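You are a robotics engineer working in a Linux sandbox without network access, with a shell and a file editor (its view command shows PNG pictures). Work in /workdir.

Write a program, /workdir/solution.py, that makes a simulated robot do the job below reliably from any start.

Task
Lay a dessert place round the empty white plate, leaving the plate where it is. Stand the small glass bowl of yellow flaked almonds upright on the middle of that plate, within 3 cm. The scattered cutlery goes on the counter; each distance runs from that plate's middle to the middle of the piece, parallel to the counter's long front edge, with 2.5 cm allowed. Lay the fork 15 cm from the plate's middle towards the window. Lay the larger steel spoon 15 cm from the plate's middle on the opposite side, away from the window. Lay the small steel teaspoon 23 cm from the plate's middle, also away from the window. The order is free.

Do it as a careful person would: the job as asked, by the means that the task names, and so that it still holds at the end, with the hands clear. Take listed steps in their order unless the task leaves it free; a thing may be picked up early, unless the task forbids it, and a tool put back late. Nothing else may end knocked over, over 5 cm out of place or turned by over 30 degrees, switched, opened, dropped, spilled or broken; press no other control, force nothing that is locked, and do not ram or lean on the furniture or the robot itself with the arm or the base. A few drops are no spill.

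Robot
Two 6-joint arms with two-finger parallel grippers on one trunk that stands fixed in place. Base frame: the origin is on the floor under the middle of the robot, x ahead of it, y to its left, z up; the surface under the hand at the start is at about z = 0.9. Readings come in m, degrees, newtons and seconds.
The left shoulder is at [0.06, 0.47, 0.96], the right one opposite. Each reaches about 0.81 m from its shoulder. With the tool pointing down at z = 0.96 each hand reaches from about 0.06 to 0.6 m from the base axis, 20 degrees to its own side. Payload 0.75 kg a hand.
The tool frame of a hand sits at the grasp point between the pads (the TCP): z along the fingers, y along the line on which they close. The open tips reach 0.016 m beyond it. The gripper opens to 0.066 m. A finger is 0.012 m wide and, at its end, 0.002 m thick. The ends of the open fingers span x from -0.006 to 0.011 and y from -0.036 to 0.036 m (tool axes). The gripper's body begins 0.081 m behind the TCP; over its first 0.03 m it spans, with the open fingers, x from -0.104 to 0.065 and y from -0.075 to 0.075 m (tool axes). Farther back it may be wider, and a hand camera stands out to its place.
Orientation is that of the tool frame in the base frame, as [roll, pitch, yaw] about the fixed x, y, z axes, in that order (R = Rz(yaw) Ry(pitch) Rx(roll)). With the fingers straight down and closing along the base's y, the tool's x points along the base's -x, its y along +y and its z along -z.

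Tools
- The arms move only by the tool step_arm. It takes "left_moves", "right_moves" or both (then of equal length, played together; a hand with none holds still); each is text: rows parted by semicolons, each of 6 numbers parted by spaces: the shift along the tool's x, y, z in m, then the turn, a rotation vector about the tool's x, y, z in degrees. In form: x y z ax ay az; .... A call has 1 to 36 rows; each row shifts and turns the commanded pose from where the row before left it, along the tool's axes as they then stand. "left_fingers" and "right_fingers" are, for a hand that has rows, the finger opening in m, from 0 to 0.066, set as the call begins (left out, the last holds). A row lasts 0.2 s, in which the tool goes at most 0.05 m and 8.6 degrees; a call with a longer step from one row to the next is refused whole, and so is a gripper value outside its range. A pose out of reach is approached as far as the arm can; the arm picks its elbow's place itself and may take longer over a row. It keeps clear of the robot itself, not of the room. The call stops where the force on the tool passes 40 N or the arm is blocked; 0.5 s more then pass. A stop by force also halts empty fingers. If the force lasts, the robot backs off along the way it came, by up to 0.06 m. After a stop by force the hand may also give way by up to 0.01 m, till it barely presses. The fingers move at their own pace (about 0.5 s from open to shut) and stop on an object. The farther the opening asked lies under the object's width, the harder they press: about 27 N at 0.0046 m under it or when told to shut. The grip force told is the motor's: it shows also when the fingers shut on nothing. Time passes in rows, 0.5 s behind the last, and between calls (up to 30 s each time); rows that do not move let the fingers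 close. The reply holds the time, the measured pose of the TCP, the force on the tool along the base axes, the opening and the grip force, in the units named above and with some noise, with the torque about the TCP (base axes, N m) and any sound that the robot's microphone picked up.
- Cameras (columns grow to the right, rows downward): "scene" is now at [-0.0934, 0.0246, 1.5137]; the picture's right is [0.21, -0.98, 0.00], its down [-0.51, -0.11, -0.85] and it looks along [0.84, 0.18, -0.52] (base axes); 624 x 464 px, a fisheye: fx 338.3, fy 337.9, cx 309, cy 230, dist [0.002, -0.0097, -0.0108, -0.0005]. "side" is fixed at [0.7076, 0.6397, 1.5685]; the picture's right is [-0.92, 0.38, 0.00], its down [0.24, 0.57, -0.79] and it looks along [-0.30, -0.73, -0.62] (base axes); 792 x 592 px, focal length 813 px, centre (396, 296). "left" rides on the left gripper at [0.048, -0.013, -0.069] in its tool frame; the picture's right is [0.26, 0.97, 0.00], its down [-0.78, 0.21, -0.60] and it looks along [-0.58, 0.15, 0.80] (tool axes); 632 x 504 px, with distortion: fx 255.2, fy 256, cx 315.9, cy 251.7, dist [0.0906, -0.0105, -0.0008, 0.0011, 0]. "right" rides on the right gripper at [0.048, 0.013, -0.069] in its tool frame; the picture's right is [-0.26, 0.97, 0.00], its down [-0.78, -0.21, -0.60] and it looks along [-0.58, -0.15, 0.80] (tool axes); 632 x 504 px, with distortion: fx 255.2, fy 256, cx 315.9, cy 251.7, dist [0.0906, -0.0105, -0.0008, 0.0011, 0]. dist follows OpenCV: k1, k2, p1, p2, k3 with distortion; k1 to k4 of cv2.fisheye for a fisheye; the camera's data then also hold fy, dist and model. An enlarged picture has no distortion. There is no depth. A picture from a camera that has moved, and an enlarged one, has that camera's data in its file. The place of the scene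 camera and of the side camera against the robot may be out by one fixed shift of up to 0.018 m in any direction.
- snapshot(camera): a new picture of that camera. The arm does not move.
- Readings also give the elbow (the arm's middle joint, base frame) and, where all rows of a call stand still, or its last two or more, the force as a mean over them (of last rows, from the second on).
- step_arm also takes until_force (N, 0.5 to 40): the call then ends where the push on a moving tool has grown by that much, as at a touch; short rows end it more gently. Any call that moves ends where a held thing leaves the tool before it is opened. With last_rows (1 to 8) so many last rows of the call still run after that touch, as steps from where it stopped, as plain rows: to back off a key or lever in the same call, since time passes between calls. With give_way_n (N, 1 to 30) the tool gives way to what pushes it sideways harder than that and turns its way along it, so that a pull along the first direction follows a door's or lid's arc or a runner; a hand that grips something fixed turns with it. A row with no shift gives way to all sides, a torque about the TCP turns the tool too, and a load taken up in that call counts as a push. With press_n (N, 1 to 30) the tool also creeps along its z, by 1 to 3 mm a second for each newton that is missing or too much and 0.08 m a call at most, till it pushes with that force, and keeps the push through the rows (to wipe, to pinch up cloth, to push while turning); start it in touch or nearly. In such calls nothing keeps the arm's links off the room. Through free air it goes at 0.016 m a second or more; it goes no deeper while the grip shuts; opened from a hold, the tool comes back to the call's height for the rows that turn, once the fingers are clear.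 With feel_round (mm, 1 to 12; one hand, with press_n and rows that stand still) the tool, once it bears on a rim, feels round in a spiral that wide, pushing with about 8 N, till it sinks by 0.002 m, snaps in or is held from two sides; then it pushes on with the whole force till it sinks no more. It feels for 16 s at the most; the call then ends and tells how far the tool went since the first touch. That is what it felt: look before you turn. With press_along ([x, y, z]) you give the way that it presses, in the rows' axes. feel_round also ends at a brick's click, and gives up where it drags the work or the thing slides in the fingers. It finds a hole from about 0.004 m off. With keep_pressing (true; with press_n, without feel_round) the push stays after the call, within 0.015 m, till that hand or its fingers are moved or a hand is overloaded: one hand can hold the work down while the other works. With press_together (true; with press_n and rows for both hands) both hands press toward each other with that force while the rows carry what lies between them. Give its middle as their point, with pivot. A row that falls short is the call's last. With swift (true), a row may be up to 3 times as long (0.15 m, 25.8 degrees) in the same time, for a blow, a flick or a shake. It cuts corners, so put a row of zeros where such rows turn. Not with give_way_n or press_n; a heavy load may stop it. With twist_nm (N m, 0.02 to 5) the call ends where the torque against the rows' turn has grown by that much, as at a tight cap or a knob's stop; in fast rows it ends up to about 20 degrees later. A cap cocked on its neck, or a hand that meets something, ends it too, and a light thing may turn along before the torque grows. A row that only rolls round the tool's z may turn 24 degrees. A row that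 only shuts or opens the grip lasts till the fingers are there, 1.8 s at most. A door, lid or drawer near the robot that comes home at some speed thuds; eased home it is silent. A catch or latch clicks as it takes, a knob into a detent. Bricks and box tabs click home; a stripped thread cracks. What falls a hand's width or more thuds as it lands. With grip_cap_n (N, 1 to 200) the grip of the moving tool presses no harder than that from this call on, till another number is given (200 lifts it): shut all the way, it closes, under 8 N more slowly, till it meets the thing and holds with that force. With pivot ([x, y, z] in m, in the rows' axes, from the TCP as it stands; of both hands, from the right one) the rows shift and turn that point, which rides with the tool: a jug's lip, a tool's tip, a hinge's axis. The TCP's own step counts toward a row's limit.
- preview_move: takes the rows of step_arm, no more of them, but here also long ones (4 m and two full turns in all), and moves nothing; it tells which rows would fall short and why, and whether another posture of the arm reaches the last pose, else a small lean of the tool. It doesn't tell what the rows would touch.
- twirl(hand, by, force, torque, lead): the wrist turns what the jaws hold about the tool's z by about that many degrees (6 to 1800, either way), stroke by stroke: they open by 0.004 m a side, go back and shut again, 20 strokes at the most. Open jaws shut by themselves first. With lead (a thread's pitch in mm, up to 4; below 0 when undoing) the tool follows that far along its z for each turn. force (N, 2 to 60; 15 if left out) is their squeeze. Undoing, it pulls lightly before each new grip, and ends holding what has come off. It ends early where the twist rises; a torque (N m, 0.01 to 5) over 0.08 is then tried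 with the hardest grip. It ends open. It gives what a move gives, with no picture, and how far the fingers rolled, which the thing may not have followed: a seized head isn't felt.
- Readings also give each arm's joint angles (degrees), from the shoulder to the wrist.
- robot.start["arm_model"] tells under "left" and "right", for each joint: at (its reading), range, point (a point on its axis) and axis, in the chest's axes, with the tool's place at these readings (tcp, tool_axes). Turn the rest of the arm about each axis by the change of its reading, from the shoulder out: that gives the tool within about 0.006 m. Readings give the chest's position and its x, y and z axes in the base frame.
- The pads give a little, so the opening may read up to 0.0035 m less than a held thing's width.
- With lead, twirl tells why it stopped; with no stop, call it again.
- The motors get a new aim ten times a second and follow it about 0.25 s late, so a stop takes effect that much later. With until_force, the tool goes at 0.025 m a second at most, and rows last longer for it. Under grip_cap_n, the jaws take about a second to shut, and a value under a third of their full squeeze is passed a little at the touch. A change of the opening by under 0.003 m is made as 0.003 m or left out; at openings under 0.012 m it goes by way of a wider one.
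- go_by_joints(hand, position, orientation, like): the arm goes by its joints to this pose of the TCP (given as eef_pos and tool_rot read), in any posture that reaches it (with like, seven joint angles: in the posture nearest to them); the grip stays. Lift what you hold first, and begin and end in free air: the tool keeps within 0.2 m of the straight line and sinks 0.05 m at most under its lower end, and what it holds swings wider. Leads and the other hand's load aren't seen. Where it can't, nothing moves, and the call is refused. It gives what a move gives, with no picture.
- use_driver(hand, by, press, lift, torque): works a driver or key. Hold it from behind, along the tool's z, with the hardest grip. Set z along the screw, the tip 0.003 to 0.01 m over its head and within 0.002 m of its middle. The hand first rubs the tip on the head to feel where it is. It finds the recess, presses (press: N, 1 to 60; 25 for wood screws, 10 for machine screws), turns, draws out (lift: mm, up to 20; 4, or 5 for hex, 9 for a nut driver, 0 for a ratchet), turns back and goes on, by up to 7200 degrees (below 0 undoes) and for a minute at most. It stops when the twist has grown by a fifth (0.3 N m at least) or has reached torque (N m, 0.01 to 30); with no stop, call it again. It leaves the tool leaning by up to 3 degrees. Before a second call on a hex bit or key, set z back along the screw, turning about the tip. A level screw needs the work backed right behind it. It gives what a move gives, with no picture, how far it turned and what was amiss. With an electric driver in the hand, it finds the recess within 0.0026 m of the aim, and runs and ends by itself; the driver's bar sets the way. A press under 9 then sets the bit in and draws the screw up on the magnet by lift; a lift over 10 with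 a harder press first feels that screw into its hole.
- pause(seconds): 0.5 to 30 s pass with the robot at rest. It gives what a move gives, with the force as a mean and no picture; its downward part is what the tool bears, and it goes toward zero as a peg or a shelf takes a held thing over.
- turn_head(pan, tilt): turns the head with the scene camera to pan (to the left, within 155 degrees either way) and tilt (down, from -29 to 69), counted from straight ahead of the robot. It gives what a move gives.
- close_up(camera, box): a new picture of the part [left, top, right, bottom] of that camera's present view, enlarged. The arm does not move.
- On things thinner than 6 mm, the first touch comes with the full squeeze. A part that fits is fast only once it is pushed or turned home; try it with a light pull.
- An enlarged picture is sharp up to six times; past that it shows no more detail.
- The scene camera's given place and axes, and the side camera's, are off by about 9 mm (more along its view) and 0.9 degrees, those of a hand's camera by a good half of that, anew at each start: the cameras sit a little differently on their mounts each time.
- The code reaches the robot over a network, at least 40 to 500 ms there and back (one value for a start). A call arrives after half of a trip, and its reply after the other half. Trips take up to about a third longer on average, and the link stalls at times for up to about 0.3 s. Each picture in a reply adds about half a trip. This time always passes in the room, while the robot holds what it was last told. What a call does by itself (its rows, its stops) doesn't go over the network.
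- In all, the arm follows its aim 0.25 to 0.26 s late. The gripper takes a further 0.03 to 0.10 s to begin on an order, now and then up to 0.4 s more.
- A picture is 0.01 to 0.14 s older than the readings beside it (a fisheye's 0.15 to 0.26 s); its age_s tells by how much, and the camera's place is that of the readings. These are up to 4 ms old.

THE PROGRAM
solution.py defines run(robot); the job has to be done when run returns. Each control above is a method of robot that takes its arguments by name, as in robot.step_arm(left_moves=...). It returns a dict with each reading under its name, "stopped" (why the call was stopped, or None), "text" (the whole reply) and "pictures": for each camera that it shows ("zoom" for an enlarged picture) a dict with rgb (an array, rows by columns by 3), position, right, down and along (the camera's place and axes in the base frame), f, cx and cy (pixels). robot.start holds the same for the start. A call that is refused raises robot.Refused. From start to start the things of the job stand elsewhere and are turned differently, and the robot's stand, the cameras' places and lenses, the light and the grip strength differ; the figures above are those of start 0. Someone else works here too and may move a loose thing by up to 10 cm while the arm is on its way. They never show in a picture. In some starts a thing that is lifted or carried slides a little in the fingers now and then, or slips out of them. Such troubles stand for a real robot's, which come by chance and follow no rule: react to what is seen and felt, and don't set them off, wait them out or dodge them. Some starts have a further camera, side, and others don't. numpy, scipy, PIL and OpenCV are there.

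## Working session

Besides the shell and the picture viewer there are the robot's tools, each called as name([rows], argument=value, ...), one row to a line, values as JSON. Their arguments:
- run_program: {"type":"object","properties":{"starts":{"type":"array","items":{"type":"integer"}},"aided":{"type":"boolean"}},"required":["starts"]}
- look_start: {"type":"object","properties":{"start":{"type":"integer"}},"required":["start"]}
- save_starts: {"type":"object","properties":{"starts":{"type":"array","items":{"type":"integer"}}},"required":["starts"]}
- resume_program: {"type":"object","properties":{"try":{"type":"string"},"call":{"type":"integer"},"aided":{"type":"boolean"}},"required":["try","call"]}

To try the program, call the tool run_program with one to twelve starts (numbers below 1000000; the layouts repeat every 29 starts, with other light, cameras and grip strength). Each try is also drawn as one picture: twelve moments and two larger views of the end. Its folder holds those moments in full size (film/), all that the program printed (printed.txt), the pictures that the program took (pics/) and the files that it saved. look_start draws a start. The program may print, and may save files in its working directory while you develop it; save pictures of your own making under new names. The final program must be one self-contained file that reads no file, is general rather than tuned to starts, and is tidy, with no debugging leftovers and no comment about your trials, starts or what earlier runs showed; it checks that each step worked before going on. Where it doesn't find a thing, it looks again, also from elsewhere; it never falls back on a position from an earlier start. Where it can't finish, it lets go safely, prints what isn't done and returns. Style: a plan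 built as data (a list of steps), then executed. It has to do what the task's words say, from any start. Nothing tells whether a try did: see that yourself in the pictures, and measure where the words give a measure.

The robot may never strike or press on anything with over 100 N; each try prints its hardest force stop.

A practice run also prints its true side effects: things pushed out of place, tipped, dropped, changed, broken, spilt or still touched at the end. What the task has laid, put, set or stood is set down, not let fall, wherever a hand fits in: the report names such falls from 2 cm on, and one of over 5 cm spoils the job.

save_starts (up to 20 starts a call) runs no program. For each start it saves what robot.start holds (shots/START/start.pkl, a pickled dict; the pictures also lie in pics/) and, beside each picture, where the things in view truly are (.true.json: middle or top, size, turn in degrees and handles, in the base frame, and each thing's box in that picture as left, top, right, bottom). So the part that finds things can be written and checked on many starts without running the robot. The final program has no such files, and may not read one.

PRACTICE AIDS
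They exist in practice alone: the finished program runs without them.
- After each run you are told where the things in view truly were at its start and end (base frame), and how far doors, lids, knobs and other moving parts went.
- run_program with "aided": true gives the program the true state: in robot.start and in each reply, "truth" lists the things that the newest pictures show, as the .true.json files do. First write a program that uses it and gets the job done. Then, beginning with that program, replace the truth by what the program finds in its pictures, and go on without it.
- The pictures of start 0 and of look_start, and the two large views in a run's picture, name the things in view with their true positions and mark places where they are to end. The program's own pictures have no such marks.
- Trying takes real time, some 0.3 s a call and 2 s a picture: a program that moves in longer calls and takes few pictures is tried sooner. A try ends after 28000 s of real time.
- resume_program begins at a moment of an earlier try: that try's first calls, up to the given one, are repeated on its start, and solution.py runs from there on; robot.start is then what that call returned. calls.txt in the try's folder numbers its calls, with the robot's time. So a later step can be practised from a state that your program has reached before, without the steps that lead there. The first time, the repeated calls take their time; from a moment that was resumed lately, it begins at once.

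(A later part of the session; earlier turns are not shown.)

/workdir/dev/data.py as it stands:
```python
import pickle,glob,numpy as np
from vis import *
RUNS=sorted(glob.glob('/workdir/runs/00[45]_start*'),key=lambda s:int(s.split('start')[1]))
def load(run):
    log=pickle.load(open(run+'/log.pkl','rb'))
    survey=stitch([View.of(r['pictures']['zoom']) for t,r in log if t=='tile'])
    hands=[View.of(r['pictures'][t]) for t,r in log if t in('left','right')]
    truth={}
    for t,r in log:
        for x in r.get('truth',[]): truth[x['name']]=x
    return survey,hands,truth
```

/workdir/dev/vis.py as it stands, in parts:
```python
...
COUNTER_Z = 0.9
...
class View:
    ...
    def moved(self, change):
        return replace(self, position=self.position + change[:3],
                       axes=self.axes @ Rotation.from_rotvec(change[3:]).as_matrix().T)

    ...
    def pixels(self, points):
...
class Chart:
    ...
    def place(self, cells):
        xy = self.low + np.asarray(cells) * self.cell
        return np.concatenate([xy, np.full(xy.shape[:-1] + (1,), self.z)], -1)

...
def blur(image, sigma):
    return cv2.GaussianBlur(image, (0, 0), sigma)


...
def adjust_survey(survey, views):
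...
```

```bash
cd /workdir/dev; cat > prep.py <<'E'
from data import *
out={}
for run in RUNS:
    s,h,T=load(run)
    x,found,res=adjust_survey(s,h)
    out[int(run.split('start')[1])]=(s.moved(x[:6]),[f[0].moved(x[6*k:6*k+6]) for k,f in enumerate(found,1)],T)
pickle.dump(out,open('surveys.pkl','wb'))
E
python3 prep.py; cat > t3.py <<'E'
from data import *
D=pickle.load(open('surveys.pkl','rb'))
rowsim=[]
for name,st in (('fork',1),('spoon',1),('teaspoon',1),('fork',12),('spoon',12),('teaspoon',0)):
    s,h,T=D[st]; t=T[name]; a=np.radians(t['yaw']); c=np.array(t['centre']); c[2]=0.9
    ex=np.array([np.cos(a),np.sin(a),0]); ey=np.array([-np.sin(a),np.cos(a),0])
    u=np.arange(-0.115,0.115,0.00025); v=np.arange(0.04,-0.04,-0.00025)
    P=c+u[None,:,None]*ex+v[:,None,None]*ey
    im=cv2.remap(s.rgb,s.pixels(P).astype('f'),None,cv2.INTER_CUBIC)
    im=(255*(im/255.)**0.7).astype(np.uint8).copy()
    for k in range(-11,12):
        for l in range(-3,4):
            cv2.circle(im,(int((k*0.01+0.115)/0.00025),int((0.04-l*0.01)/0.00025)),2 if k%5 or l else 3,(255,0,0) if k%5==0 or l==0 else (0,255,0),-1)
    d=(c-s.position); d=d/-d[2]; print(name,st,'shift per height',d@ex,d@ey)
    rowsim.append(im)
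cv2.imwrite('v.png',np.hstack([np.vstack(rowsim[:3]),np.vstack(rowsim[3:])])[...,::-1])
E
python3 t3.py
```

```text
fork 1 shift per height -0.13530983926313553 0.765598507448037
spoon 1 shift per height 0.02487291034352928 -0.7646381593410527
teaspoon 1 shift per height 1.237826685023366 0.09729535768040544
fork 12 shift per height -0.1961226768140105 0.8402430973982229
spoon 12 shift per height 0.2557727099596332 -0.6123668728913468
teaspoon 0 shift per height 0.8495851978964847 -0.0410183233453148
```

View /workdir/dev/v.png

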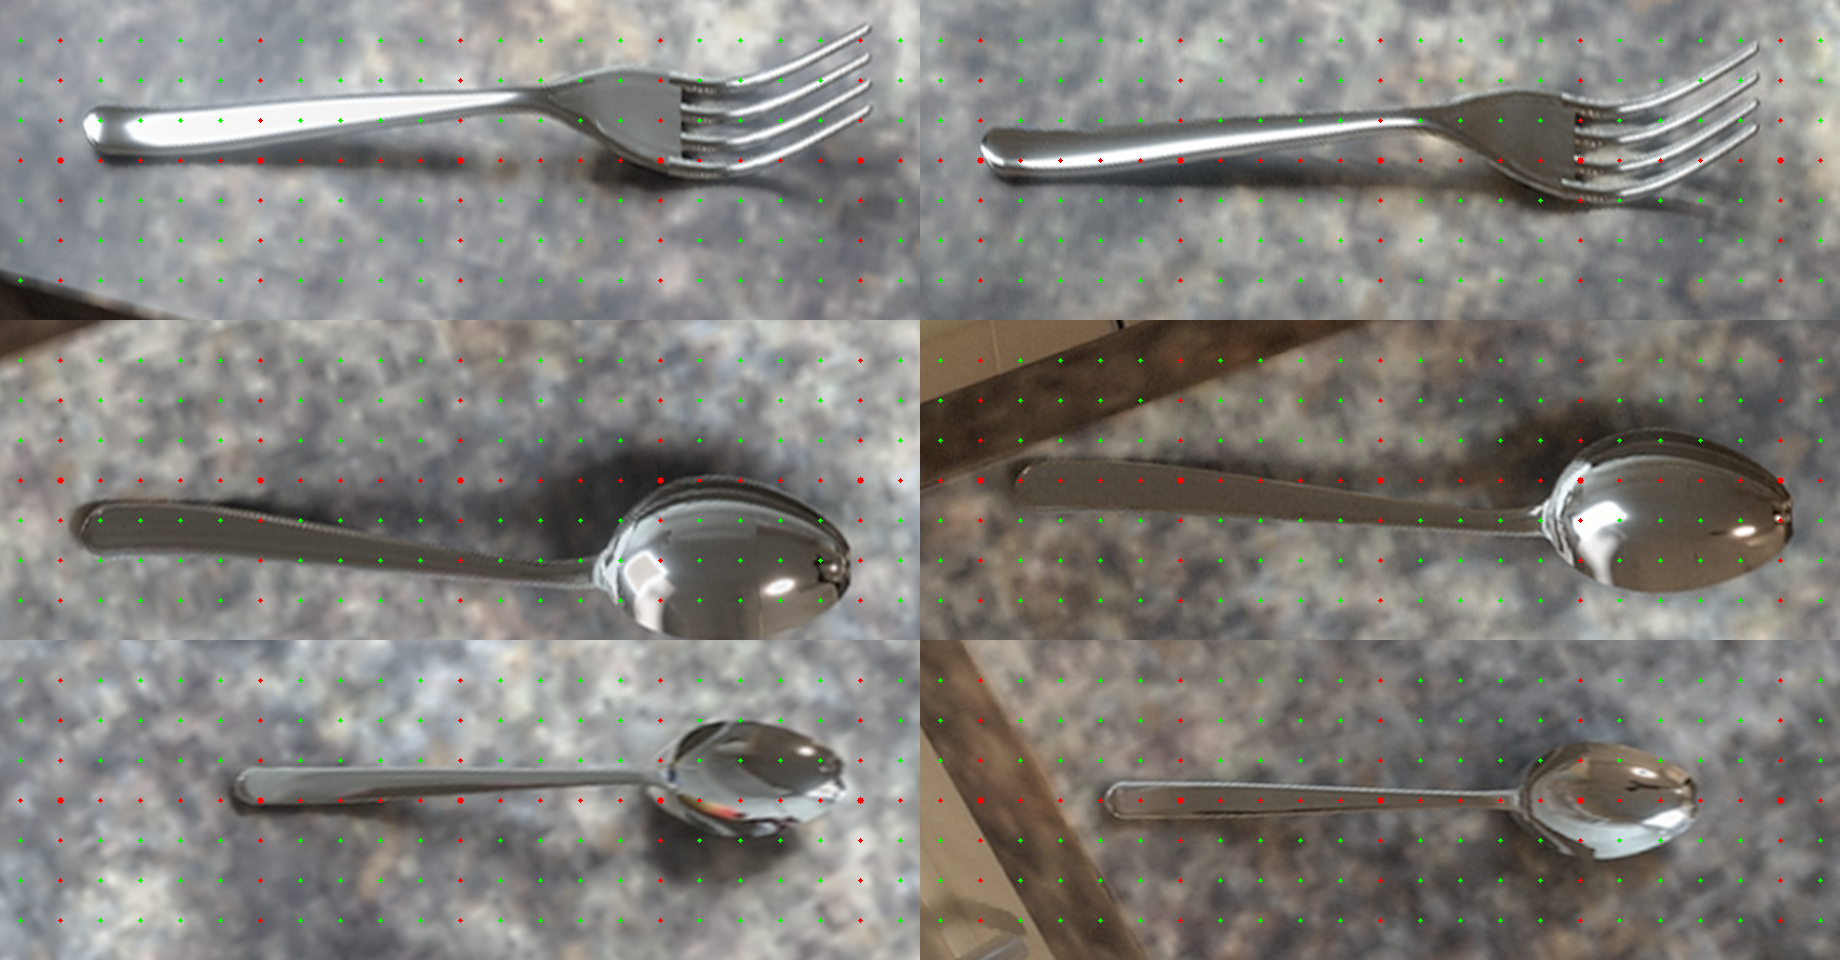

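```bash
cd /workdir/dev; cat > det.py <<'E'
from vis import *

def rot_z(a):
    c, s = math.cos(a), math.sin(a)
    return np.array([[c, -s, 0], [s, c, 0], [0, 0, 1]])

# Rows of (distance from the handle's end, half width, height) in mm.
FORK_PROFILE = [(0, 2, 1.5), (5, 6, 1.5), (29, 6.2, 3.8), (54, 5.3, 7), (79, 4, 10), (103, 2.7, 12), (111, 3, 11.8),
                (119, 6, 11), (128, 10, 9.3), (138, 12, 6.4), (148, 12.5, 3.8), (158, 12.3, 2.8), (173, 11.8, 9),
                (195, 11, 21.5)]
SPOON_PROFILE = [(0, 2, 1.5), (5, 6, 1.5), (29, 6.4, 2.7), (54, 5.8, 6.4), (79, 4.5, 11), (104, 3.2, 15.5),
                 (119, 2.8, 17), (126, 3.5, 16.3), (129, 9, 16), (135, 14.5, 15.5), (144, 18.3, 15), (155, 19.5, 15),
                 (166, 18.2, 15), (177, 14, 15.3), (185, 8, 15.5), (189, 1, 15.6)]

class Piece:
    def __init__(self, profile, scale, neck, tines_from=None):
        profile = np.array(profile) * scale / 1000
        self.length = profile[-1, 0]
        self.along, self.half_width, self.height = profile[:, 0] - self.length / 2, profile[:, 1], profile[:, 2]
        self.neck = neck * scale / 1000 - self.length / 2
        edges = [np.column_stack([self.along, side * self.half_width, self.height]) for side in (1, -1)]
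        if tines_from:
            tines = profile[:, 0] >= tines_from / 1000
            edges += [(edges[0] * [1, share, 1])[tines] for share in (-0.6, -0.3, 0.3, 0.6)]
        lines = [resample(edge, 0.002) for edge in edges]
        self.starts, self.ends = np.vstack([l[:-1] for l in lines]), np.vstack([l[1:] for l in lines])
        self.in_head = self.starts[:, 0] > self.neck

    def height_at(self, along):
        return np.interp(along, self.along, self.height)

def resample(line, step):
    run = np.concatenate([[0], np.cumsum(np.linalg.norm(np.diff(line, axis=0), axis=1))])
    at = np.linspace(0, run[-1], round(run[-1] / step) + 1)
    return np.column_stack([np.interp(at, run, column) for column in line.T])

PIECES = {"fork": Piece(FORK_PROFILE, 1, 111, 148), "spoon": Piece(SPOON_PROFILE, 1, 126), "teaspoon": Piece(SPOON_PROFILE, 0.74, 126)}

class Edges:
    def __init__(self, view, low, high, z=COUNTER_Z, cell=0.0005):
        self.view, self.chart = view, Chart(view, low, high, cell, z)
        shade = blur(self.chart.shade, 0.8)
        slope = cv2.Sobel(shade, -1, 0, 1) + 1j * cv2.Sobel(shade, -1, 1, 0)
        energy = blur(np.abs(slope) ** 2, 1.2)
        usual = np.exp(blur(cv2.resize(np.log(energy + 1e-4), None, fx=1/8, fy=1/8, interpolation=cv2.INTER_AREA), 3))
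        usual = cv2.resize(usual, energy.shape[::-1])
        double = slope ** 2
        self.field = blur(np.dstack([double.real, double.imag]), 1.2) * (self.chart.seen / (energy + usual))[..., None]

    def cells(self, points):
        eye = self.view.position
        flat = eye[:2] + (points[..., :2] - eye[:2]) * (eye[2] - self.chart.z) / (eye[2] - points[..., 2:])
        return ((flat - self.chart.low) / self.chart.cell).astype(np.float32)

    def agreement(self, piece, poses, field=None):
        poses = np.atleast_2d(poses)
        def laid(points):
            xy = (points[:, 0] + 1j * points[:, 1]) * np.exp(1j * poses[:, 2:3]) + poses[:, :1] + 1j * poses[:, 1:2]
            return self.cells(np.dstack([xy.real, xy.imag, np.broadcast_to(points[:, 2] + COUNTER_Z, xy.shape)]))
        a, b = laid(piece.starts), laid(piece.ends)
        value = cv2.remap(self.field if field is None else field, np.ascontiguousarray((a + b)[..., ::-1] / 2), None, cv2.INTER_LINEAR)
        turn = 2 * np.arctan2((b - a)[..., 1], (b - a)[..., 0])
        each = -(value[..., 0] * np.cos(turn) + value[..., 1] * np.sin(turn))
        return each[:, ~piece.in_head].mean(1), each[:, piece.in_head].mean(1)

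    def score(self, piece, poses):
        handle, head = self.agreement(piece, poses)
        return np.sqrt(np.maximum(handle, 1e-3) * np.maximum(head, 1e-3))

    def settle(self, piece, pose, steps=(0.0015, 0.001, 0.0005), count=2):
        grid = np.stack(np.meshgrid(*[np.arange(-count, count + 1)] * 3), -1).reshape(-1, 3)
        for step in steps:
            poses = pose + (grid * [1.5 * step, step, step / (0.3 * piece.length)]) @ rot_z(pose[2]).T
            scores = self.score(piece, poses)
            pose = poses[scores.argmax()]
        return scores.max(), pose

    def bars(self, most=25):
        cell = 4 * self.chart.cell
        field = cv2.resize(self.field, None, fx=0.25, fy=0.25, interpolation=cv2.INTER_AREA)
        reach = round(0.04 / cell)
        x, y = np.mgrid[-reach:reach + 1, -reach:reach + 1] * cell
        angles = np.radians(np.arange(0, 180, 3))
        fits = []
        for a in angles:
            along, across = x * np.cos(a) + y * np.sin(a), y * np.cos(a) - x * np.sin(a)
            strip = (np.abs(along) < 0.04) * np.clip((0.006 - np.abs(across)) / cell, 0, 1)
            fits.append(cv2.filter2D(field @ -np.float32([np.cos(2 * a), np.sin(2 * a)]), -1, strip / strip.sum(), borderType=cv2.BORDER_CONSTANT))
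        best, angle = np.max(fits, 0), angles[np.argmax(fits, 0)]
        peaks = np.argwhere((best == ndimage.maximum_filter(best, 15)) & (best > 0.15))
        peaks = sorted(peaks, key=lambda p: -best[tuple(p)])[:most]
        return [(self.chart.place(4 * p + 1.5), angle[tuple(p)], best[tuple(p)]) for p in peaks]

    def lay_on_bar(self, piece, middle, angle):
        eye, poses = self.view.position, []
        marks = np.array([-0.45 * piece.length, piece.neck - 0.1 * piece.length])
        shrink = 1 - piece.height_at(marks) / (eye[2] - COUNTER_Z)
        for a in (angle, angle + np.pi):
            for slide in np.arange(-0.045, 0.045, 0.002):
                seen = middle[:2] + np.outer(marks - marks.mean() + slide, rot_z(a)[:2, 0])
                near, far = eye[:2] + (seen - eye[:2]) * shrink[:, None]
                yaw = math.atan2(*(far - near)[::-1])
                poses.append([*((near + far) / 2 - marks.mean() * rot_z(yaw)[:2, 0]), yaw])
        poses = (np.array(poses)[:, None] + [[0, 0, 0]]).reshape(-1, 3)
        side = np.column_stack([-np.sin(poses[:, 2]), np.cos(poses[:, 2]), 0 * poses[:, 2]])
        poses = np.vstack([poses + side * (shift - turn * marks.mean()) + [0, 0, turn] for shift in (-0.002, 0, 0.002) for turn in (-0.03, 0, 0.03)])
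        return self.settle(piece, poses[self.score(piece, poses).argmax()])

def ring_fit(edges, radii):
    cell = 2 * edges.chart.cell
    field = cv2.resize(edges.field, None, fx=0.5, fy=0.5, interpolation=cv2.INTER_AREA)
    fits = []
    for radius in radii:
        reach = math.ceil(radius / cell) + 2
        x, y = np.mgrid[-reach:reach + 1, -reach:reach + 1]
        ring = np.clip(1.2 - np.abs(np.hypot(x, y) - radius / cell), 0, 1)
        turn = 2 * np.arctan2(y, x)
        fits.append(sum(cv2.filter2D(field[..., k], -1, ring * wave(turn) / ring.sum(), borderType=cv2.BORDER_CONSTANT) for k, wave in enumerate((np.cos, np.sin))))
    best = np.max(fits, 0); which=np.argmax(fits,0)
    peaks = np.argwhere((best == ndimage.maximum_filter(best, 21)) & (best > 0.1))
    peaks = sorted(peaks, key=lambda p: -best[tuple(p)])[:12]
    return [(best[tuple(p)], edges.chart.place(2 * p + 0.5), radii[which[tuple(p)]]) for p in peaks]

def colours(view, middle, inner, outer):
    r, a = np.meshgrid(np.linspace(inner, outer, 12), np.linspace(0, 2 * np.pi, 90, endpoint=False))
    points = middle + np.dstack([r * np.cos(a), r * np.sin(a), 0 * r])
    return cv2.remap(view.rgb, view.pixels(points).astype(np.float32), None, cv2.INTER_LINEAR)
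E
cat > t4.py <<'E'
from data import *
from det import *
import time
np.set_printoptions(precision=1,suppress=True,linewidth=200)
D=pickle.load(open('surveys.pkl','rb'))
for st,(s,h,T) in D.items():
    t0=time.time()
    lo,hi=(0.18,-0.7),(0.85,0.55)
    E=Edges(s,lo,hi); B=E.bars(40); t1=time.time()
    out=[]
    for n,p in PIECES.items():
        R=sorted([E.lay_on_bar(p,m,a) for m,a,_ in B],key=lambda r:-r[0])
        c=np.array(T[n]['centre'][:2])
        ok=[r for r in R if np.linalg.norm(r[1][:2]-c)<0.02]; bad=[r for r in R if np.linalg.norm(r[1][:2]-c)>=0.02]
        bar=[(k,round(float(b[2]),2)) for k,b in enumerate(B) if np.linalg.norm(b[0][:2]-c)<0.06][:1]
        out.append('%s %.2f %s %s y%.0f bar%s| %.2f'%(n[:3],ok[0][0],np.round(E.agreement(p,ok[0][1]),2).ravel().tolist().__repr__()[:0],(ok[0][1][:2]-c)*1000,(np.degrees(ok[0][1][2])-T[n]['yaw']+180)%360-180,bar,bad[0][0]) if ok else n+' MISS %s'%bar)
    print(st,' ; '.join(out),'%.1f %.1f'%(t1-t0,time.time()-t1))
    o=[]
    for n,z,rr in (('side plate',0.919,np.arange(0.094,0.105,0.001)),('smoked glass bowl',0.952,np.arange(0.051,0.058,0.001))):
        R=ring_fit(Edges(s,lo,hi,z),rr); c=np.array(T[n]['centre'][:2])
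        ok=[r for r in R if np.linalg.norm(r[1][:2]-c)<0.025]; bad=[r for r in R if np.linalg.norm(r[1][:2]-c)>=0.025]
        o.append('%s %.2f %s r%.3f | %.2f'%(n[-5:],ok[0][0],(ok[0][1][:2]-c)*1000,ok[0][2],bad[0][0]))
    print('      ',o)
E
python3 t4.py
```

```text
0 for 0.72  [-1.5 -0.9] y0 bar[(4, 0.69)]| 0.52 ; spoon MISS [] ; tea 0.57  [0.2 0.2] y0 bar[(23, 0.54)]| 0.48 1.0 2.3
       ['plate 0.97 [1.2 1.3] r0.100 | 0.65', ' bowl 0.71 [-0.7  0.3] r0.055 | 0.72']
1 for 0.57  [ 3.2 -7.7] y5 bar[(2, 0.7)]| 0.54 ; spoon MISS [] ; tea 0.62  [11.9 -2.3] y0 bar[(8, 0.66)]| 0.50 0.8 2.4
       ['plate 0.95 [10.2 -0.7] r0.100 | 0.61', ' bowl 0.71 [10.2 -0.7] r0.055 | 0.70']
2 for 0.81  [ 0.4 -0.5] y0 bar[(8, 0.7)]| 0.57 ; spo 0.52  [-1.3  6.3] y-4 bar[(14, 0.63)]| 0.51 ; tea 0.80  [5.2 3.6] y0 bar[(15, 0.61)]| 0.54 0.7 2.3
       ['plate 0.95 [3.2 3.3] r0.099 | 0.49', ' bowl 0.72 [3.3 5.3] r0.054 | 0.61']
3 for 0.74  [-2.7 -2.6] y-0 bar[(2, 0.67)]| 0.51 ; spo 0.63  [-2.4  0.6] y-0 bar[(12, 0.58)]| 0.48 ; tea 0.60  [-2.8 -0.1] y-1 bar[(4, 0.65)]| 0.52 0.7 2.3
       ['plate 0.96 [-0.8 -0.7] r0.099 | 0.62', ' bowl 0.72 [-2.7 -0.7] r0.055 | 0.71']
4 for 0.65  [-6.7  0.2] y0 bar[(11, 0.6)]| 0.53 ; spo 0.52  [-8.1  2. ] y-4 bar[(7, 0.65)]| 0.47 ; tea 0.62  [-5.  -2.7] y0 bar[(24, 0.56)]| 0.52 0.8 2.2
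       ['plate 0.96 [-0.7  1.3] r0.100 | 0.64', ' bowl 0.69 [-1.8 -2.7] r0.055 | 0.78']
5 for 0.65  [-1.  -3.1] y-1 bar[(2, 0.7)]| 0.52 ; spo 0.41  [-8.6 -1.2] y-6 bar[(13, 0.58)]| 0.47 ; teaspoon MISS [] 0.7 2.3
       ['plate 0.96 [ 1.2 -2.7] r0.101 | 0.65', ' bowl 0.73 [-0.7 -5.7] r0.055 | 0.71']
6 for 0.76  [-1.6  1.6] y0 bar[(2, 0.71)]| 0.51 ; spo 0.75  [-0.1  4.5] y0 bar[(12, 0.56)]| 0.50 ; tea 0.47  [4.6 2.4] y1 bar[(5, 0.61)]| 0.55 0.7 2.3
       ['plate 0.98 [1.3 4.3] r0.100 | 0.62', ' bowl 0.66 [0.2 5.3] r0.055 | 0.76']
8 for 0.74  [3.2 3.4] y0 bar[(2, 0.77)]| 0.49 ; spo 0.56  [4.4 8.2] y1 bar[(22, 0.56)]| 0.50 ; tea 0.50  [1.4 9.2] y2 bar[(34, 0.52)]| 0.44 0.7 2.2
       ['plate 0.97 [5.2 6.3] r0.100 | 0.64', ' bowl 0.71 [4.2 7.3] r0.055 | 0.66']
10 for 0.83  [-2.2  4.3] y0 bar[(5, 0.66)]| 0.52 ; spo 0.79  [-0.6  7.2] y1 bar[(8, 0.62)]| 0.51 ; tea 0.55  [3.8 5.4] y2 bar[(4, 0.67)]| 0.61 0.7 2.1
       ['plate 0.98 [0.2 7.3] r0.100 | 0.64', ' bowl 0.70 [-0.7  7.3] r0.055 | 0.71']
12 for 0.66  [-0.4  0.6] y0 bar[(2, 0.81)]| 0.49 ; spoon MISS [] ; teaspoon MISS [] 0.7 2.2
       ['plate 0.88 [1.2 2.3] r0.099 | 0.64', ' bowl 0.72 [-0.7  4.3] r0.054 | 0.69']
14 for 0.79  [ 3.9 -7. ] y0 bar[(3, 0.69)]| 0.49 ; spo 0.47  [-1.3 -0.1] y-5 bar[(7, 0.6)]| 0.52 ; tea 0.70  [ 4.8 -1.6] y0 bar[(18, 0.57)]| 0.55 0.7 2.2
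       ['plate 0.97 [ 5.2 -4.7] r0.099 | 0.63', ' bowl 0.69 [ 3.3 -2.7] r0.054 | 0.73']
19 for 0.65  [-1.7 -2.4] y-0 bar[(4, 0.59)]| 0.47 ; spo 0.47  [-7.2  3.8] y-5 bar[(5, 0.59)]| 0.45 ; teaspoon MISS [] 0.7 2.1
       ['plate 0.95 [ 1.3 -1.7] r0.100 | 0.65', ' bowl 0.70 [-2.7 -3.7] r0.054 | 0.74']
20 for 0.74  [-2.8  4. ] y0 bar[]| 0.55 ; spo 0.49  [-6.2  5.9] y-5 bar[(36, 0.54)]| 0.51 ; tea 0.52  [1.7 1.4] y0 bar[(19, 0.57)]| 0.52 0.7 2.3
       ['plate 0.97 [3.3 5.3] r0.100 | 0.61', ' bowl 0.70 [3.3 3.3] r0.055 | 0.73']
22 for 0.79  [3.4 1.5] y-0 bar[(5, 0.64)]| 0.47 ; spo 0.52  [-1.9  8.4] y-5 bar[(8, 0.62)]| 0.48 ; tea 0.78  [2.8 6.6] y0 bar[(12, 0.57)]| 0.57 0.7 2.3
       ['plate 0.97 [3.2 3.3] r0.099 | 0.65', ' bowl 0.69 [0.2 5.3] r0.054 | 0.68']
```

```bash
cd /workdir/dev; cat > t5.py <<'E'
from data import *
from det import *
import sys
D=pickle.load(open('surveys.pkl','rb'))
s,h,T=D[int(sys.argv[1])]
lo,hi=(0.18,-0.7),(0.85,0.55)
E=Edges(s,lo,hi); B=E.bars(40)
f=E.field; hsv=np.dstack([(np.degrees(np.arctan2(f[...,1],f[...,0]))%360)/2,255+0*f[...,0],255*np.hypot(f[...,0],f[...,1])]).astype(np.uint8)
a=cv2.cvtColor(hsv,cv2.COLOR_HSV2RGB); im=E.chart.rgb.copy()
for m,an,sc in B:
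    c=((m[:2]-lo)/0.0005); d=80*np.array([np.cos(an),np.sin(an)])
    cv2.line(im,tuple((c-d).astype(int)[::-1].tolist()),tuple((c+d).astype(int)[::-1].tolist()),(255,0,0),3)
cv2.imwrite('v.png',cv2.resize(np.vstack([a[::-1,::-1],im[::-1,::-1]]),None,fx=0.6,fy=0.6,interpolation=cv2.INTER_AREA)[...,::-1])
E
python3 t5.py 19
```

```text
(no output)
```

View /workdir/dev/v.png

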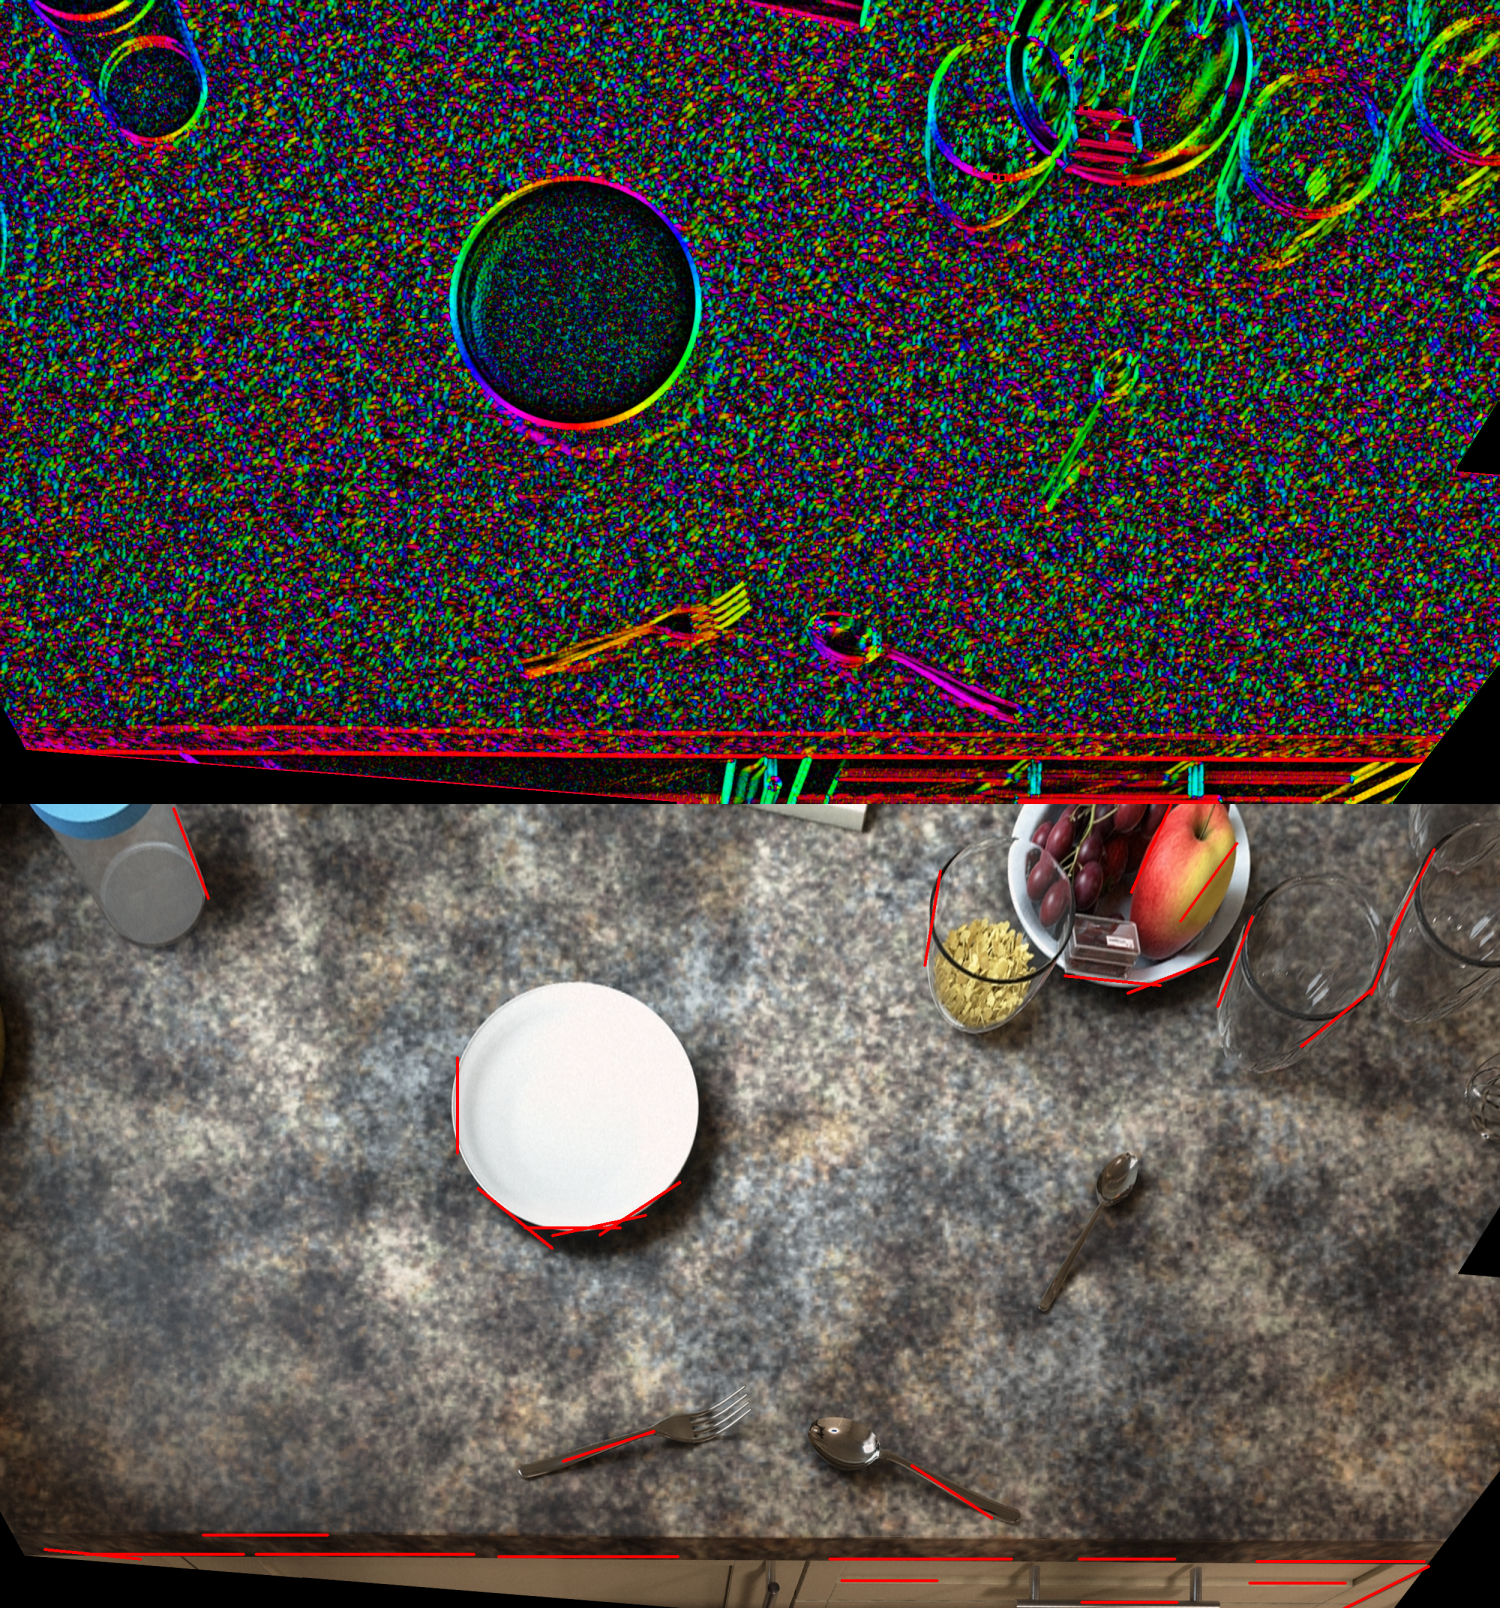

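```bash
cd /workdir/dev; python3 - <<'E'
s=open('det.py').read()
a=s.index('class Edges:'); b=s.index('def ring_fit')
new='''class Edges:
    def __init__(self, view, low, high, z=COUNTER_Z, cell=0.0005):
        self.view, self.chart = view, Chart(view, low, high, cell, z)
        shade = blur(self.chart.shade, 0.8)
        slope = cv2.Sobel(shade, -1, 0, 1) + 1j * cv2.Sobel(shade, -1, 1, 0)
        energy = blur(np.abs(slope) ** 2, 1.2)
        usual = np.exp(wide_blur(np.log(energy + 1e-4), 24))
        double = np.dstack([(slope ** 2).real, (slope ** 2).imag])
        field = -blur(double, 1.2) * (self.chart.seen / (energy + usual))[..., None]
        self.field = field - wide_blur(field, 24)

    def cells(self, points):
        eye = self.view.position
        flat = eye[:2] + (points[..., :2] - eye[:2]) * (eye[2] - self.chart.z) / (eye[2] - points[..., 2:])
        return (flat - self.chart.low) / self.chart.cell

    def agreement(self, starts, ends, shifts):
        a, b = self.cells(starts), self.cells(ends)
        at = ((a + b) / 2).astype(np.float32) + self.cells(shifts + starts[0])[:, None].astype(np.float32) - a[0].astype(np.float32)
        value = cv2.remap(self.field, np.ascontiguousarray(at[..., ::-1]), None, cv2.INTER_LINEAR)
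        turn = (2 * np.arctan2(*(b - a).T[::-1])).astype(np.float32)
        return value[..., 0] * np.cos(turn) + value[..., 1] * np.sin(turn)

    def fit_piece(self, piece, middle, yaw, slide, side, turn, step):
        shifts = np.stack(np.meshgrid(spread(slide, 1.5 * step), spread(side, step), [0]), -1).reshape(-1, 3) @ rot_z(yaw).T
        best = (-1,)
        for angle in yaw + spread(turn, step / (0.4 * piece.length)):
            each = self.agreement(piece.starts @ rot_z(angle).T + middle, piece.ends @ rot_z(angle).T + middle, shifts)
            handle, head = (np.maximum(each[:, part].mean(1), 1e-3) for part in (~piece.in_head, piece.in_head))
            scores = np.sqrt(handle * head)
            if scores.max() > best[0]:
                best = (scores.max(), middle + shifts[scores.argmax()], angle)
        return best

    def settle(self, piece, middle, yaw):
        _, middle, yaw = self.fit_piece(piece, middle, yaw, 0.006, 0.003, 0.05, 0.001)
        return self.fit_piece(piece, middle, yaw, 0.0015, 0.001, 0.015, 0.0004)

    def bars(self, allowed, most=40):
        cell = 4 * self.chart.cell
        field = cv2.resize(self.field * allowed[..., None], None, fx=0.25, fy=0.25, interpolation=cv2.INTER_AREA)
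        reach = round(0.045 / cell)
        x, y = np.mgrid[-reach:reach + 1, -reach:reach + 1] * cell
        angles = np.radians(np.arange(0, 180, 3))
        fits = []
        for a in angles:
            along, across = x * np.cos(a) + y * np.sin(a), y * np.cos(a) - x * np.sin(a)
            strip = (np.abs(along) < 0.045) * np.clip((0.006 - np.abs(across)) / cell, 0, 1)
            fits.append(cv2.filter2D(field @ np.float32([np.cos(2 * a), np.sin(2 * a)]), -1, strip / strip.sum(), borderType=cv2.BORDER_CONSTANT))
        best, angle = np.max(fits, 0), angles[np.argmax(fits, 0)]
        peaks = np.argwhere((best == ndimage.maximum_filter(best, 15)) & (best > 0.18))
        peaks = sorted(peaks, key=lambda p: -best[tuple(p)])[:most]
        return [(self.chart.place(4 * p + 1.5), angle[tuple(p)], best[tuple(p)]) for p in peaks]

    def lay_on_bar(self, piece, middle, angle):
        eye, fits = self.view.position, []
        marks = np.array([-0.4 * piece.length, piece.neck - 0.1 * piece.length])
        shrink = 1 - piece.height_at(marks) / (eye[2] - COUNTER_Z)
        for a in (angle, angle + np.pi):
            seen = middle[:2] + np.outer(marks - marks.mean(), rot_z(a)[:2, 0])
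            near, far = eye[:2] + (seen - eye[:2]) * shrink[:, None]
            yaw = math.atan2(*(far - near)[::-1])
            centre = np.append((near + far) / 2, COUNTER_Z) - marks.mean() * rot_z(yaw)[:, 0]
            fits.append(self.fit_piece(piece, centre, yaw, 0.045, 0.006, 0.11, 0.002))
        return self.settle(piece, *max(fits, key=lambda f: f[0])[1:])

    def front_edge(self):
        ys, xs = np.arange(-0.5, 0.4, 0.004), np.arange(0.16, 0.45, 0.001)
        angles = np.radians(np.arange(-12, 12, 0.1))
        fits = []
        for a in angles:
            line = np.column_stack([0 * ys, ys, 0 * ys]) @ rot_z(a).T + [0, 0, COUNTER_Z]
            fits.append(self.agreement(line[:-1], line[1:], np.outer(xs, rot_z(a)[:, 0])).mean(1))
        fits = np.array(fits)
        k = np.argmax((np.maximum(fits, 0) ** 3).sum(1))
        return angles[k], xs[fits[k] > 0.15].max(), fits[k]

def spread(reach, step):
    return np.linspace(-reach, reach, 2 * round(reach / step) + 1)

def wide_blur(image, sigma):
    small = cv2.resize(image, None, fx=1 / 8, fy=1 / 8, interpolation=cv2.INTER_AREA)
    return cv2.resize(blur(small, sigma / 8), image.shape[1::-1])

'''
s=s[:a]+new+s[b:]
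s=s.replace("fits.append(sum(cv2.filter2D(field[..., k]","fits.append(-sum(cv2.filter2D(field[..., k]")
open('det.py','w').write(s)
E
cat > t4.py <<'E'
from data import *
from det import *
import time
np.set_printoptions(precision=1,suppress=True,linewidth=200)
D=pickle.load(open('surveys.pkl','rb'))
for st,(s,h,T) in D.items():
    t0=time.time()
    lo,hi=(0.15,-0.7),(0.85,0.55)
    E=Edges(s,lo,hi); ang,x0,prof=E.front_edge()
    pk=[(round(0.16+0.001*i,3),round(float(prof[i]),2)) for i in range(1,len(prof)-1) if prof[i]>0.1 and prof[i]==prof[max(0,i-4):i+5].max()]
    P=E.chart.points
    allowed=(P@rot_z(ang)[:,0]>x0+0.002)
    B=E.bars(allowed.astype('f'),40); t1=time.time()
    out=[]
    for n,p in PIECES.items():
        R=sorted([E.lay_on_bar(p,m,a) for m,a,_ in B],key=lambda r:-r[0])
        c=np.array(T[n]['centre'][:2])
        ok=[r for r in R if np.linalg.norm(r[1][:2]-c)<0.02]; bad=[r for r in R if np.linalg.norm(r[1][:2]-c)>=0.02]
        bar=[(k,round(float(b[2]),2)) for k,b in enumerate(B) if np.linalg.norm(b[0][:2]-c)<0.07][:1]
        out.append('%s %.2f %s y%.0f bar%s| %.2f@%.2f,%.2f'%(n[:3],ok[0][0],(ok[0][1][:2]-c)*1000,(np.degrees(ok[0][2])-T[n]['yaw']+180)%360-180,bar,bad[0][0],*bad[0][1][:2]) if ok else n+' MISS %s'%bar)
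    print(st,' ; '.join(out),'%.1f %.1f'%(t1-t0,time.time()-t1), len(B),'edge %.1f'%np.degrees(ang),pk[-3:])
E
python3 t4.py
```

```text
0 for 0.42 [-1.3 -0.8] y0 bar[(1, 0.36)]| 0.22@0.30,-0.00 ; spo 0.45 [-1.   1.9] y-0 bar[(29, 0.25)]| 0.28@0.29,0.22 ; tea 0.45 [0.  0.3] y-0 bar[(2, 0.35)]| 0.33@0.73,-0.42 1.4 3.0 40 edge -0.0 [(0.198, 0.13), (0.219, 0.63), (0.239, 0.53)]
1 for 0.27 [0.9 7.1] y-1 bar[(4, 0.34)]| 0.24@0.33,-0.15 ; spo 0.56 [10.  -1.6] y1 bar[(12, 0.28)]| 0.26@0.29,0.21 ; tea 0.46 [11.9 -2.2] y0 bar[(0, 0.41)]| 0.34@0.34,-0.14 1.3 3.1 40 edge 0.4 [(0.191, 0.33), (0.228, 0.69), (0.249, 0.63)]
2 for 0.52 [ 0.9 -1. ] y1 bar[(0, 0.39)]| 0.25@0.53,-0.31 ; spo 0.57 [4.7 3.1] y1 bar[(1, 0.37)]| 0.32@0.37,0.17 ; tea 0.65 [5.7 3.5] y0 bar[(2, 0.36)]| 0.40@0.37,-0.18 1.2 3.0 39 edge 0.5 [(0.227, 0.26), (0.271, 0.71), (0.292, 0.41)]
3 for 0.45 [-3.1 -2.1] y-0 bar[(1, 0.37)]| 0.29@0.31,0.03 ; spo 0.50 [-1.9  0.8] y0 bar[(3, 0.36)]| 0.31@0.35,0.29 ; tea 0.45 [-2.7 -0.4] y-0 bar[(0, 0.4)]| 0.38@0.32,0.05 1.2 3.0 40 edge -0.1 [(0.182, 0.23), (0.218, 0.71), (0.237, 0.45)]
4 for 0.39 [-6.5 -0. ] y0 bar[(1, 0.36)]| 0.22@0.33,-0.33 ; spo 0.42 [-4.   0.8] y0 bar[(0, 0.39)]| 0.31@0.74,-0.60 ; tea 0.50 [-4.4 -2.9] y-0 bar[(2, 0.34)]| 0.38@0.46,-0.19 1.3 3.0 40 edge -0.0 [(0.196, 0.1), (0.215, 0.68), (0.234, 0.53)]
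5 for 0.39 [-0.8 -3.4] y-0 bar[(0, 0.42)]| 0.23@0.47,-0.11 ; spo 0.46 [-1.4 -1.3] y-0 bar[(2, 0.32)]| 0.25@0.47,0.02 ; tea 0.51 [-3.5 -4.2] y-0 bar[(10, 0.28)]| 0.33@0.47,-0.10 1.2 3.1 40 edge -0.4 [(0.197, 0.1), (0.218, 0.69), (0.237, 0.42)]
6 for 0.47 [-1.3  1.4] y0 bar[(0, 0.39)]| 0.24@0.29,-0.08 ; spo 0.59 [0.4 4.5] y1 bar[(5, 0.31)]| 0.27@0.27,0.18 ; tea 0.36 [5. 2.] y1 bar[(1, 0.36)]| 0.39@0.30,-0.06 1.4 3.0 40 edge 0.2 [(0.187, 0.17), (0.22, 0.58), (0.239, 0.37)]
8 for 0.45 [3.5 3.3] y0 bar[(0, 0.46)]| 0.24@0.37,-0.24 ; spo 0.44 [3.8 7.7] y0 bar[(1, 0.36)]| 0.35@0.37,0.28 ; tea 0.40 [5.  5.9] y0 bar[(5, 0.32)]| 0.31@0.77,-0.33 1.3 3.0 40 edge 0.1 [(0.201, 0.11), (0.223, 0.69), (0.243, 0.43)]
10 for 0.52 [-2.1  4. ] y0 bar[(1, 0.36)]| 0.25@0.29,-0.13 ; spo 0.61 [-0.5  7.7] y1 bar[(3, 0.34)]| 0.33@0.29,0.17 ; tea 0.41 [3.6 5. ] y2 bar[(0, 0.41)]| 0.42@0.30,-0.12 1.4 3.1 40 edge 0.2 [(0.198, 0.13), (0.219, 0.69), (0.238, 0.4)]
12 for 0.36 [-0.1 -0.2] y0 bar[(0, 0.42)]| 0.23@0.73,-0.37 ; spo 0.55 [0.5 3.7] y0 bar[(39, 0.21)]| 0.26@0.68,-0.26 ; tea 0.46 [1.4 4.6] y0 bar[(18, 0.28)]| 0.35@0.29,0.03 1.4 3.0 40 edge 0.2 [(0.2, 0.16), (0.221, 0.71), (0.241, 0.52)]
14 for 0.51 [ 4.3 -7.4] y0 bar[(0, 0.4)]| 0.27@0.46,0.04 ; spo 0.55 [ 4.7 -2.7] y1 bar[(1, 0.36)]| 0.32@0.37,0.16 ; tea 0.57 [ 4.7 -1.3] y0 bar[(3, 0.35)]| 0.41@0.39,-0.10 1.3 3.0 40 edge 0.1 [(0.189, 0.29), (0.225, 0.7), (0.245, 0.39)]
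19 for 0.38 [-1.6 -3.5] y-1 bar[(5, 0.3)]| 0.22@0.29,-0.20 ; spo 0.48 [-2.   1.2] y0 bar[(0, 0.33)]| 0.28@0.31,0.03 ; tea 0.44 [-4.  -1.4] y0 bar[(13, 0.28)]| 0.33@0.31,0.03 1.3 3.0 40 edge -0.4 [(0.186, 0.2), (0.22, 0.71), (0.239, 0.48)]
20 for 0.44 [-3.1  3.6] y0 bar[(2, 0.33)]| 0.23@0.30,-0.15 ; spo 0.50 [-0.8  5. ] y0 bar[(11, 0.3)]| 0.31@0.28,0.16 ; tea 0.40 [2.  1.5] y-0 bar[(6, 0.33)]| 0.35@0.28,0.17 1.3 3.2 40 edge 0.2 [(0.186, 0.2), (0.218, 0.69), (0.238, 0.53)]
22 for 0.50 [3.6 1. ] y0 bar[(2, 0.35)]| 0.22@0.48,-0.38 ; spo 0.56 [3.6 5.5] y1 bar[(0, 0.38)]| 0.30@0.28,0.07 ; tea 0.63 [2.5 7. ] y0 bar[(1, 0.35)]| 0.39@0.28,0.07 1.3 3.0 40 edge 0.1 [(0.202, 0.13), (0.224, 0.7), (0.243, 0.41)]
```

```bash
cd /workdir/dev; cat > t6.py <<'E'
from data import *
from det import *
D=pickle.load(open('surveys.pkl','rb'))
ims=[]
for n,p in PIECES.items():
    acc=0;accg=0
    for st,(s,h,T) in D.items():
        c=np.array(T[n]['centre']);c[2]=0.9
        E=Edges(s,c-0.16,c+0.16)
        pl=T['side plate']['centre']
        R=ring_fit(Edges(s,np.array(pl)-0.13,np.array(pl)+0.13,0.919),np.arange(0.097,0.103,0.001))
        c[:2]+=R[0][1][:2]-pl[:2]
        sc,m,yaw=E.fit_piece(p,c,np.radians(T[n]['yaw']),0.006,0.006,0.02,0.0004)
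        u=np.arange(-0.11,0.11,0.00025); v=np.arange(0.025,-0.025,-0.00025)
        U,V=np.meshgrid(u,v); P=np.dstack([U,V,p.height_at(U)])@rot_z(yaw).T+m
        at=E.cells(P).astype('f')[...,::-1].copy()
        f=cv2.remap(E.field,at,None,cv2.INTER_LINEAR)
        acc=acc+(f[...,0]+1j*f[...,1])*np.exp(-2j*yaw)
        g=cv2.remap(E.chart.shade,at,None,cv2.INTER_CUBIC); g=blur(g,1); accg=accg+np.hypot(*np.gradient(g))
    acc/=len(D)
    hsv=np.dstack([(np.degrees(np.angle(acc))%360)/2,255+0*U,np.clip(330*np.abs(acc),0,255)]).astype(np.uint8)
    a=cv2.cvtColor(hsv,cv2.COLOR_HSV2RGB); b=np.dstack([np.clip(accg/np.percentile(accg,99.5)*255,0,255)]*3).astype(np.uint8)
    for q in p.starts:
        cv2.circle(b,(round((q[0]+0.11)/0.00025),round((0.025-q[1])/0.00025)),1,(255,0,0),-1)
    ims.append(np.hstack([a,b]))
cv2.imwrite('v.png',np.vstack(ims)[...,::-1])
E
python3 t6.py
```

```text
(no output)
```

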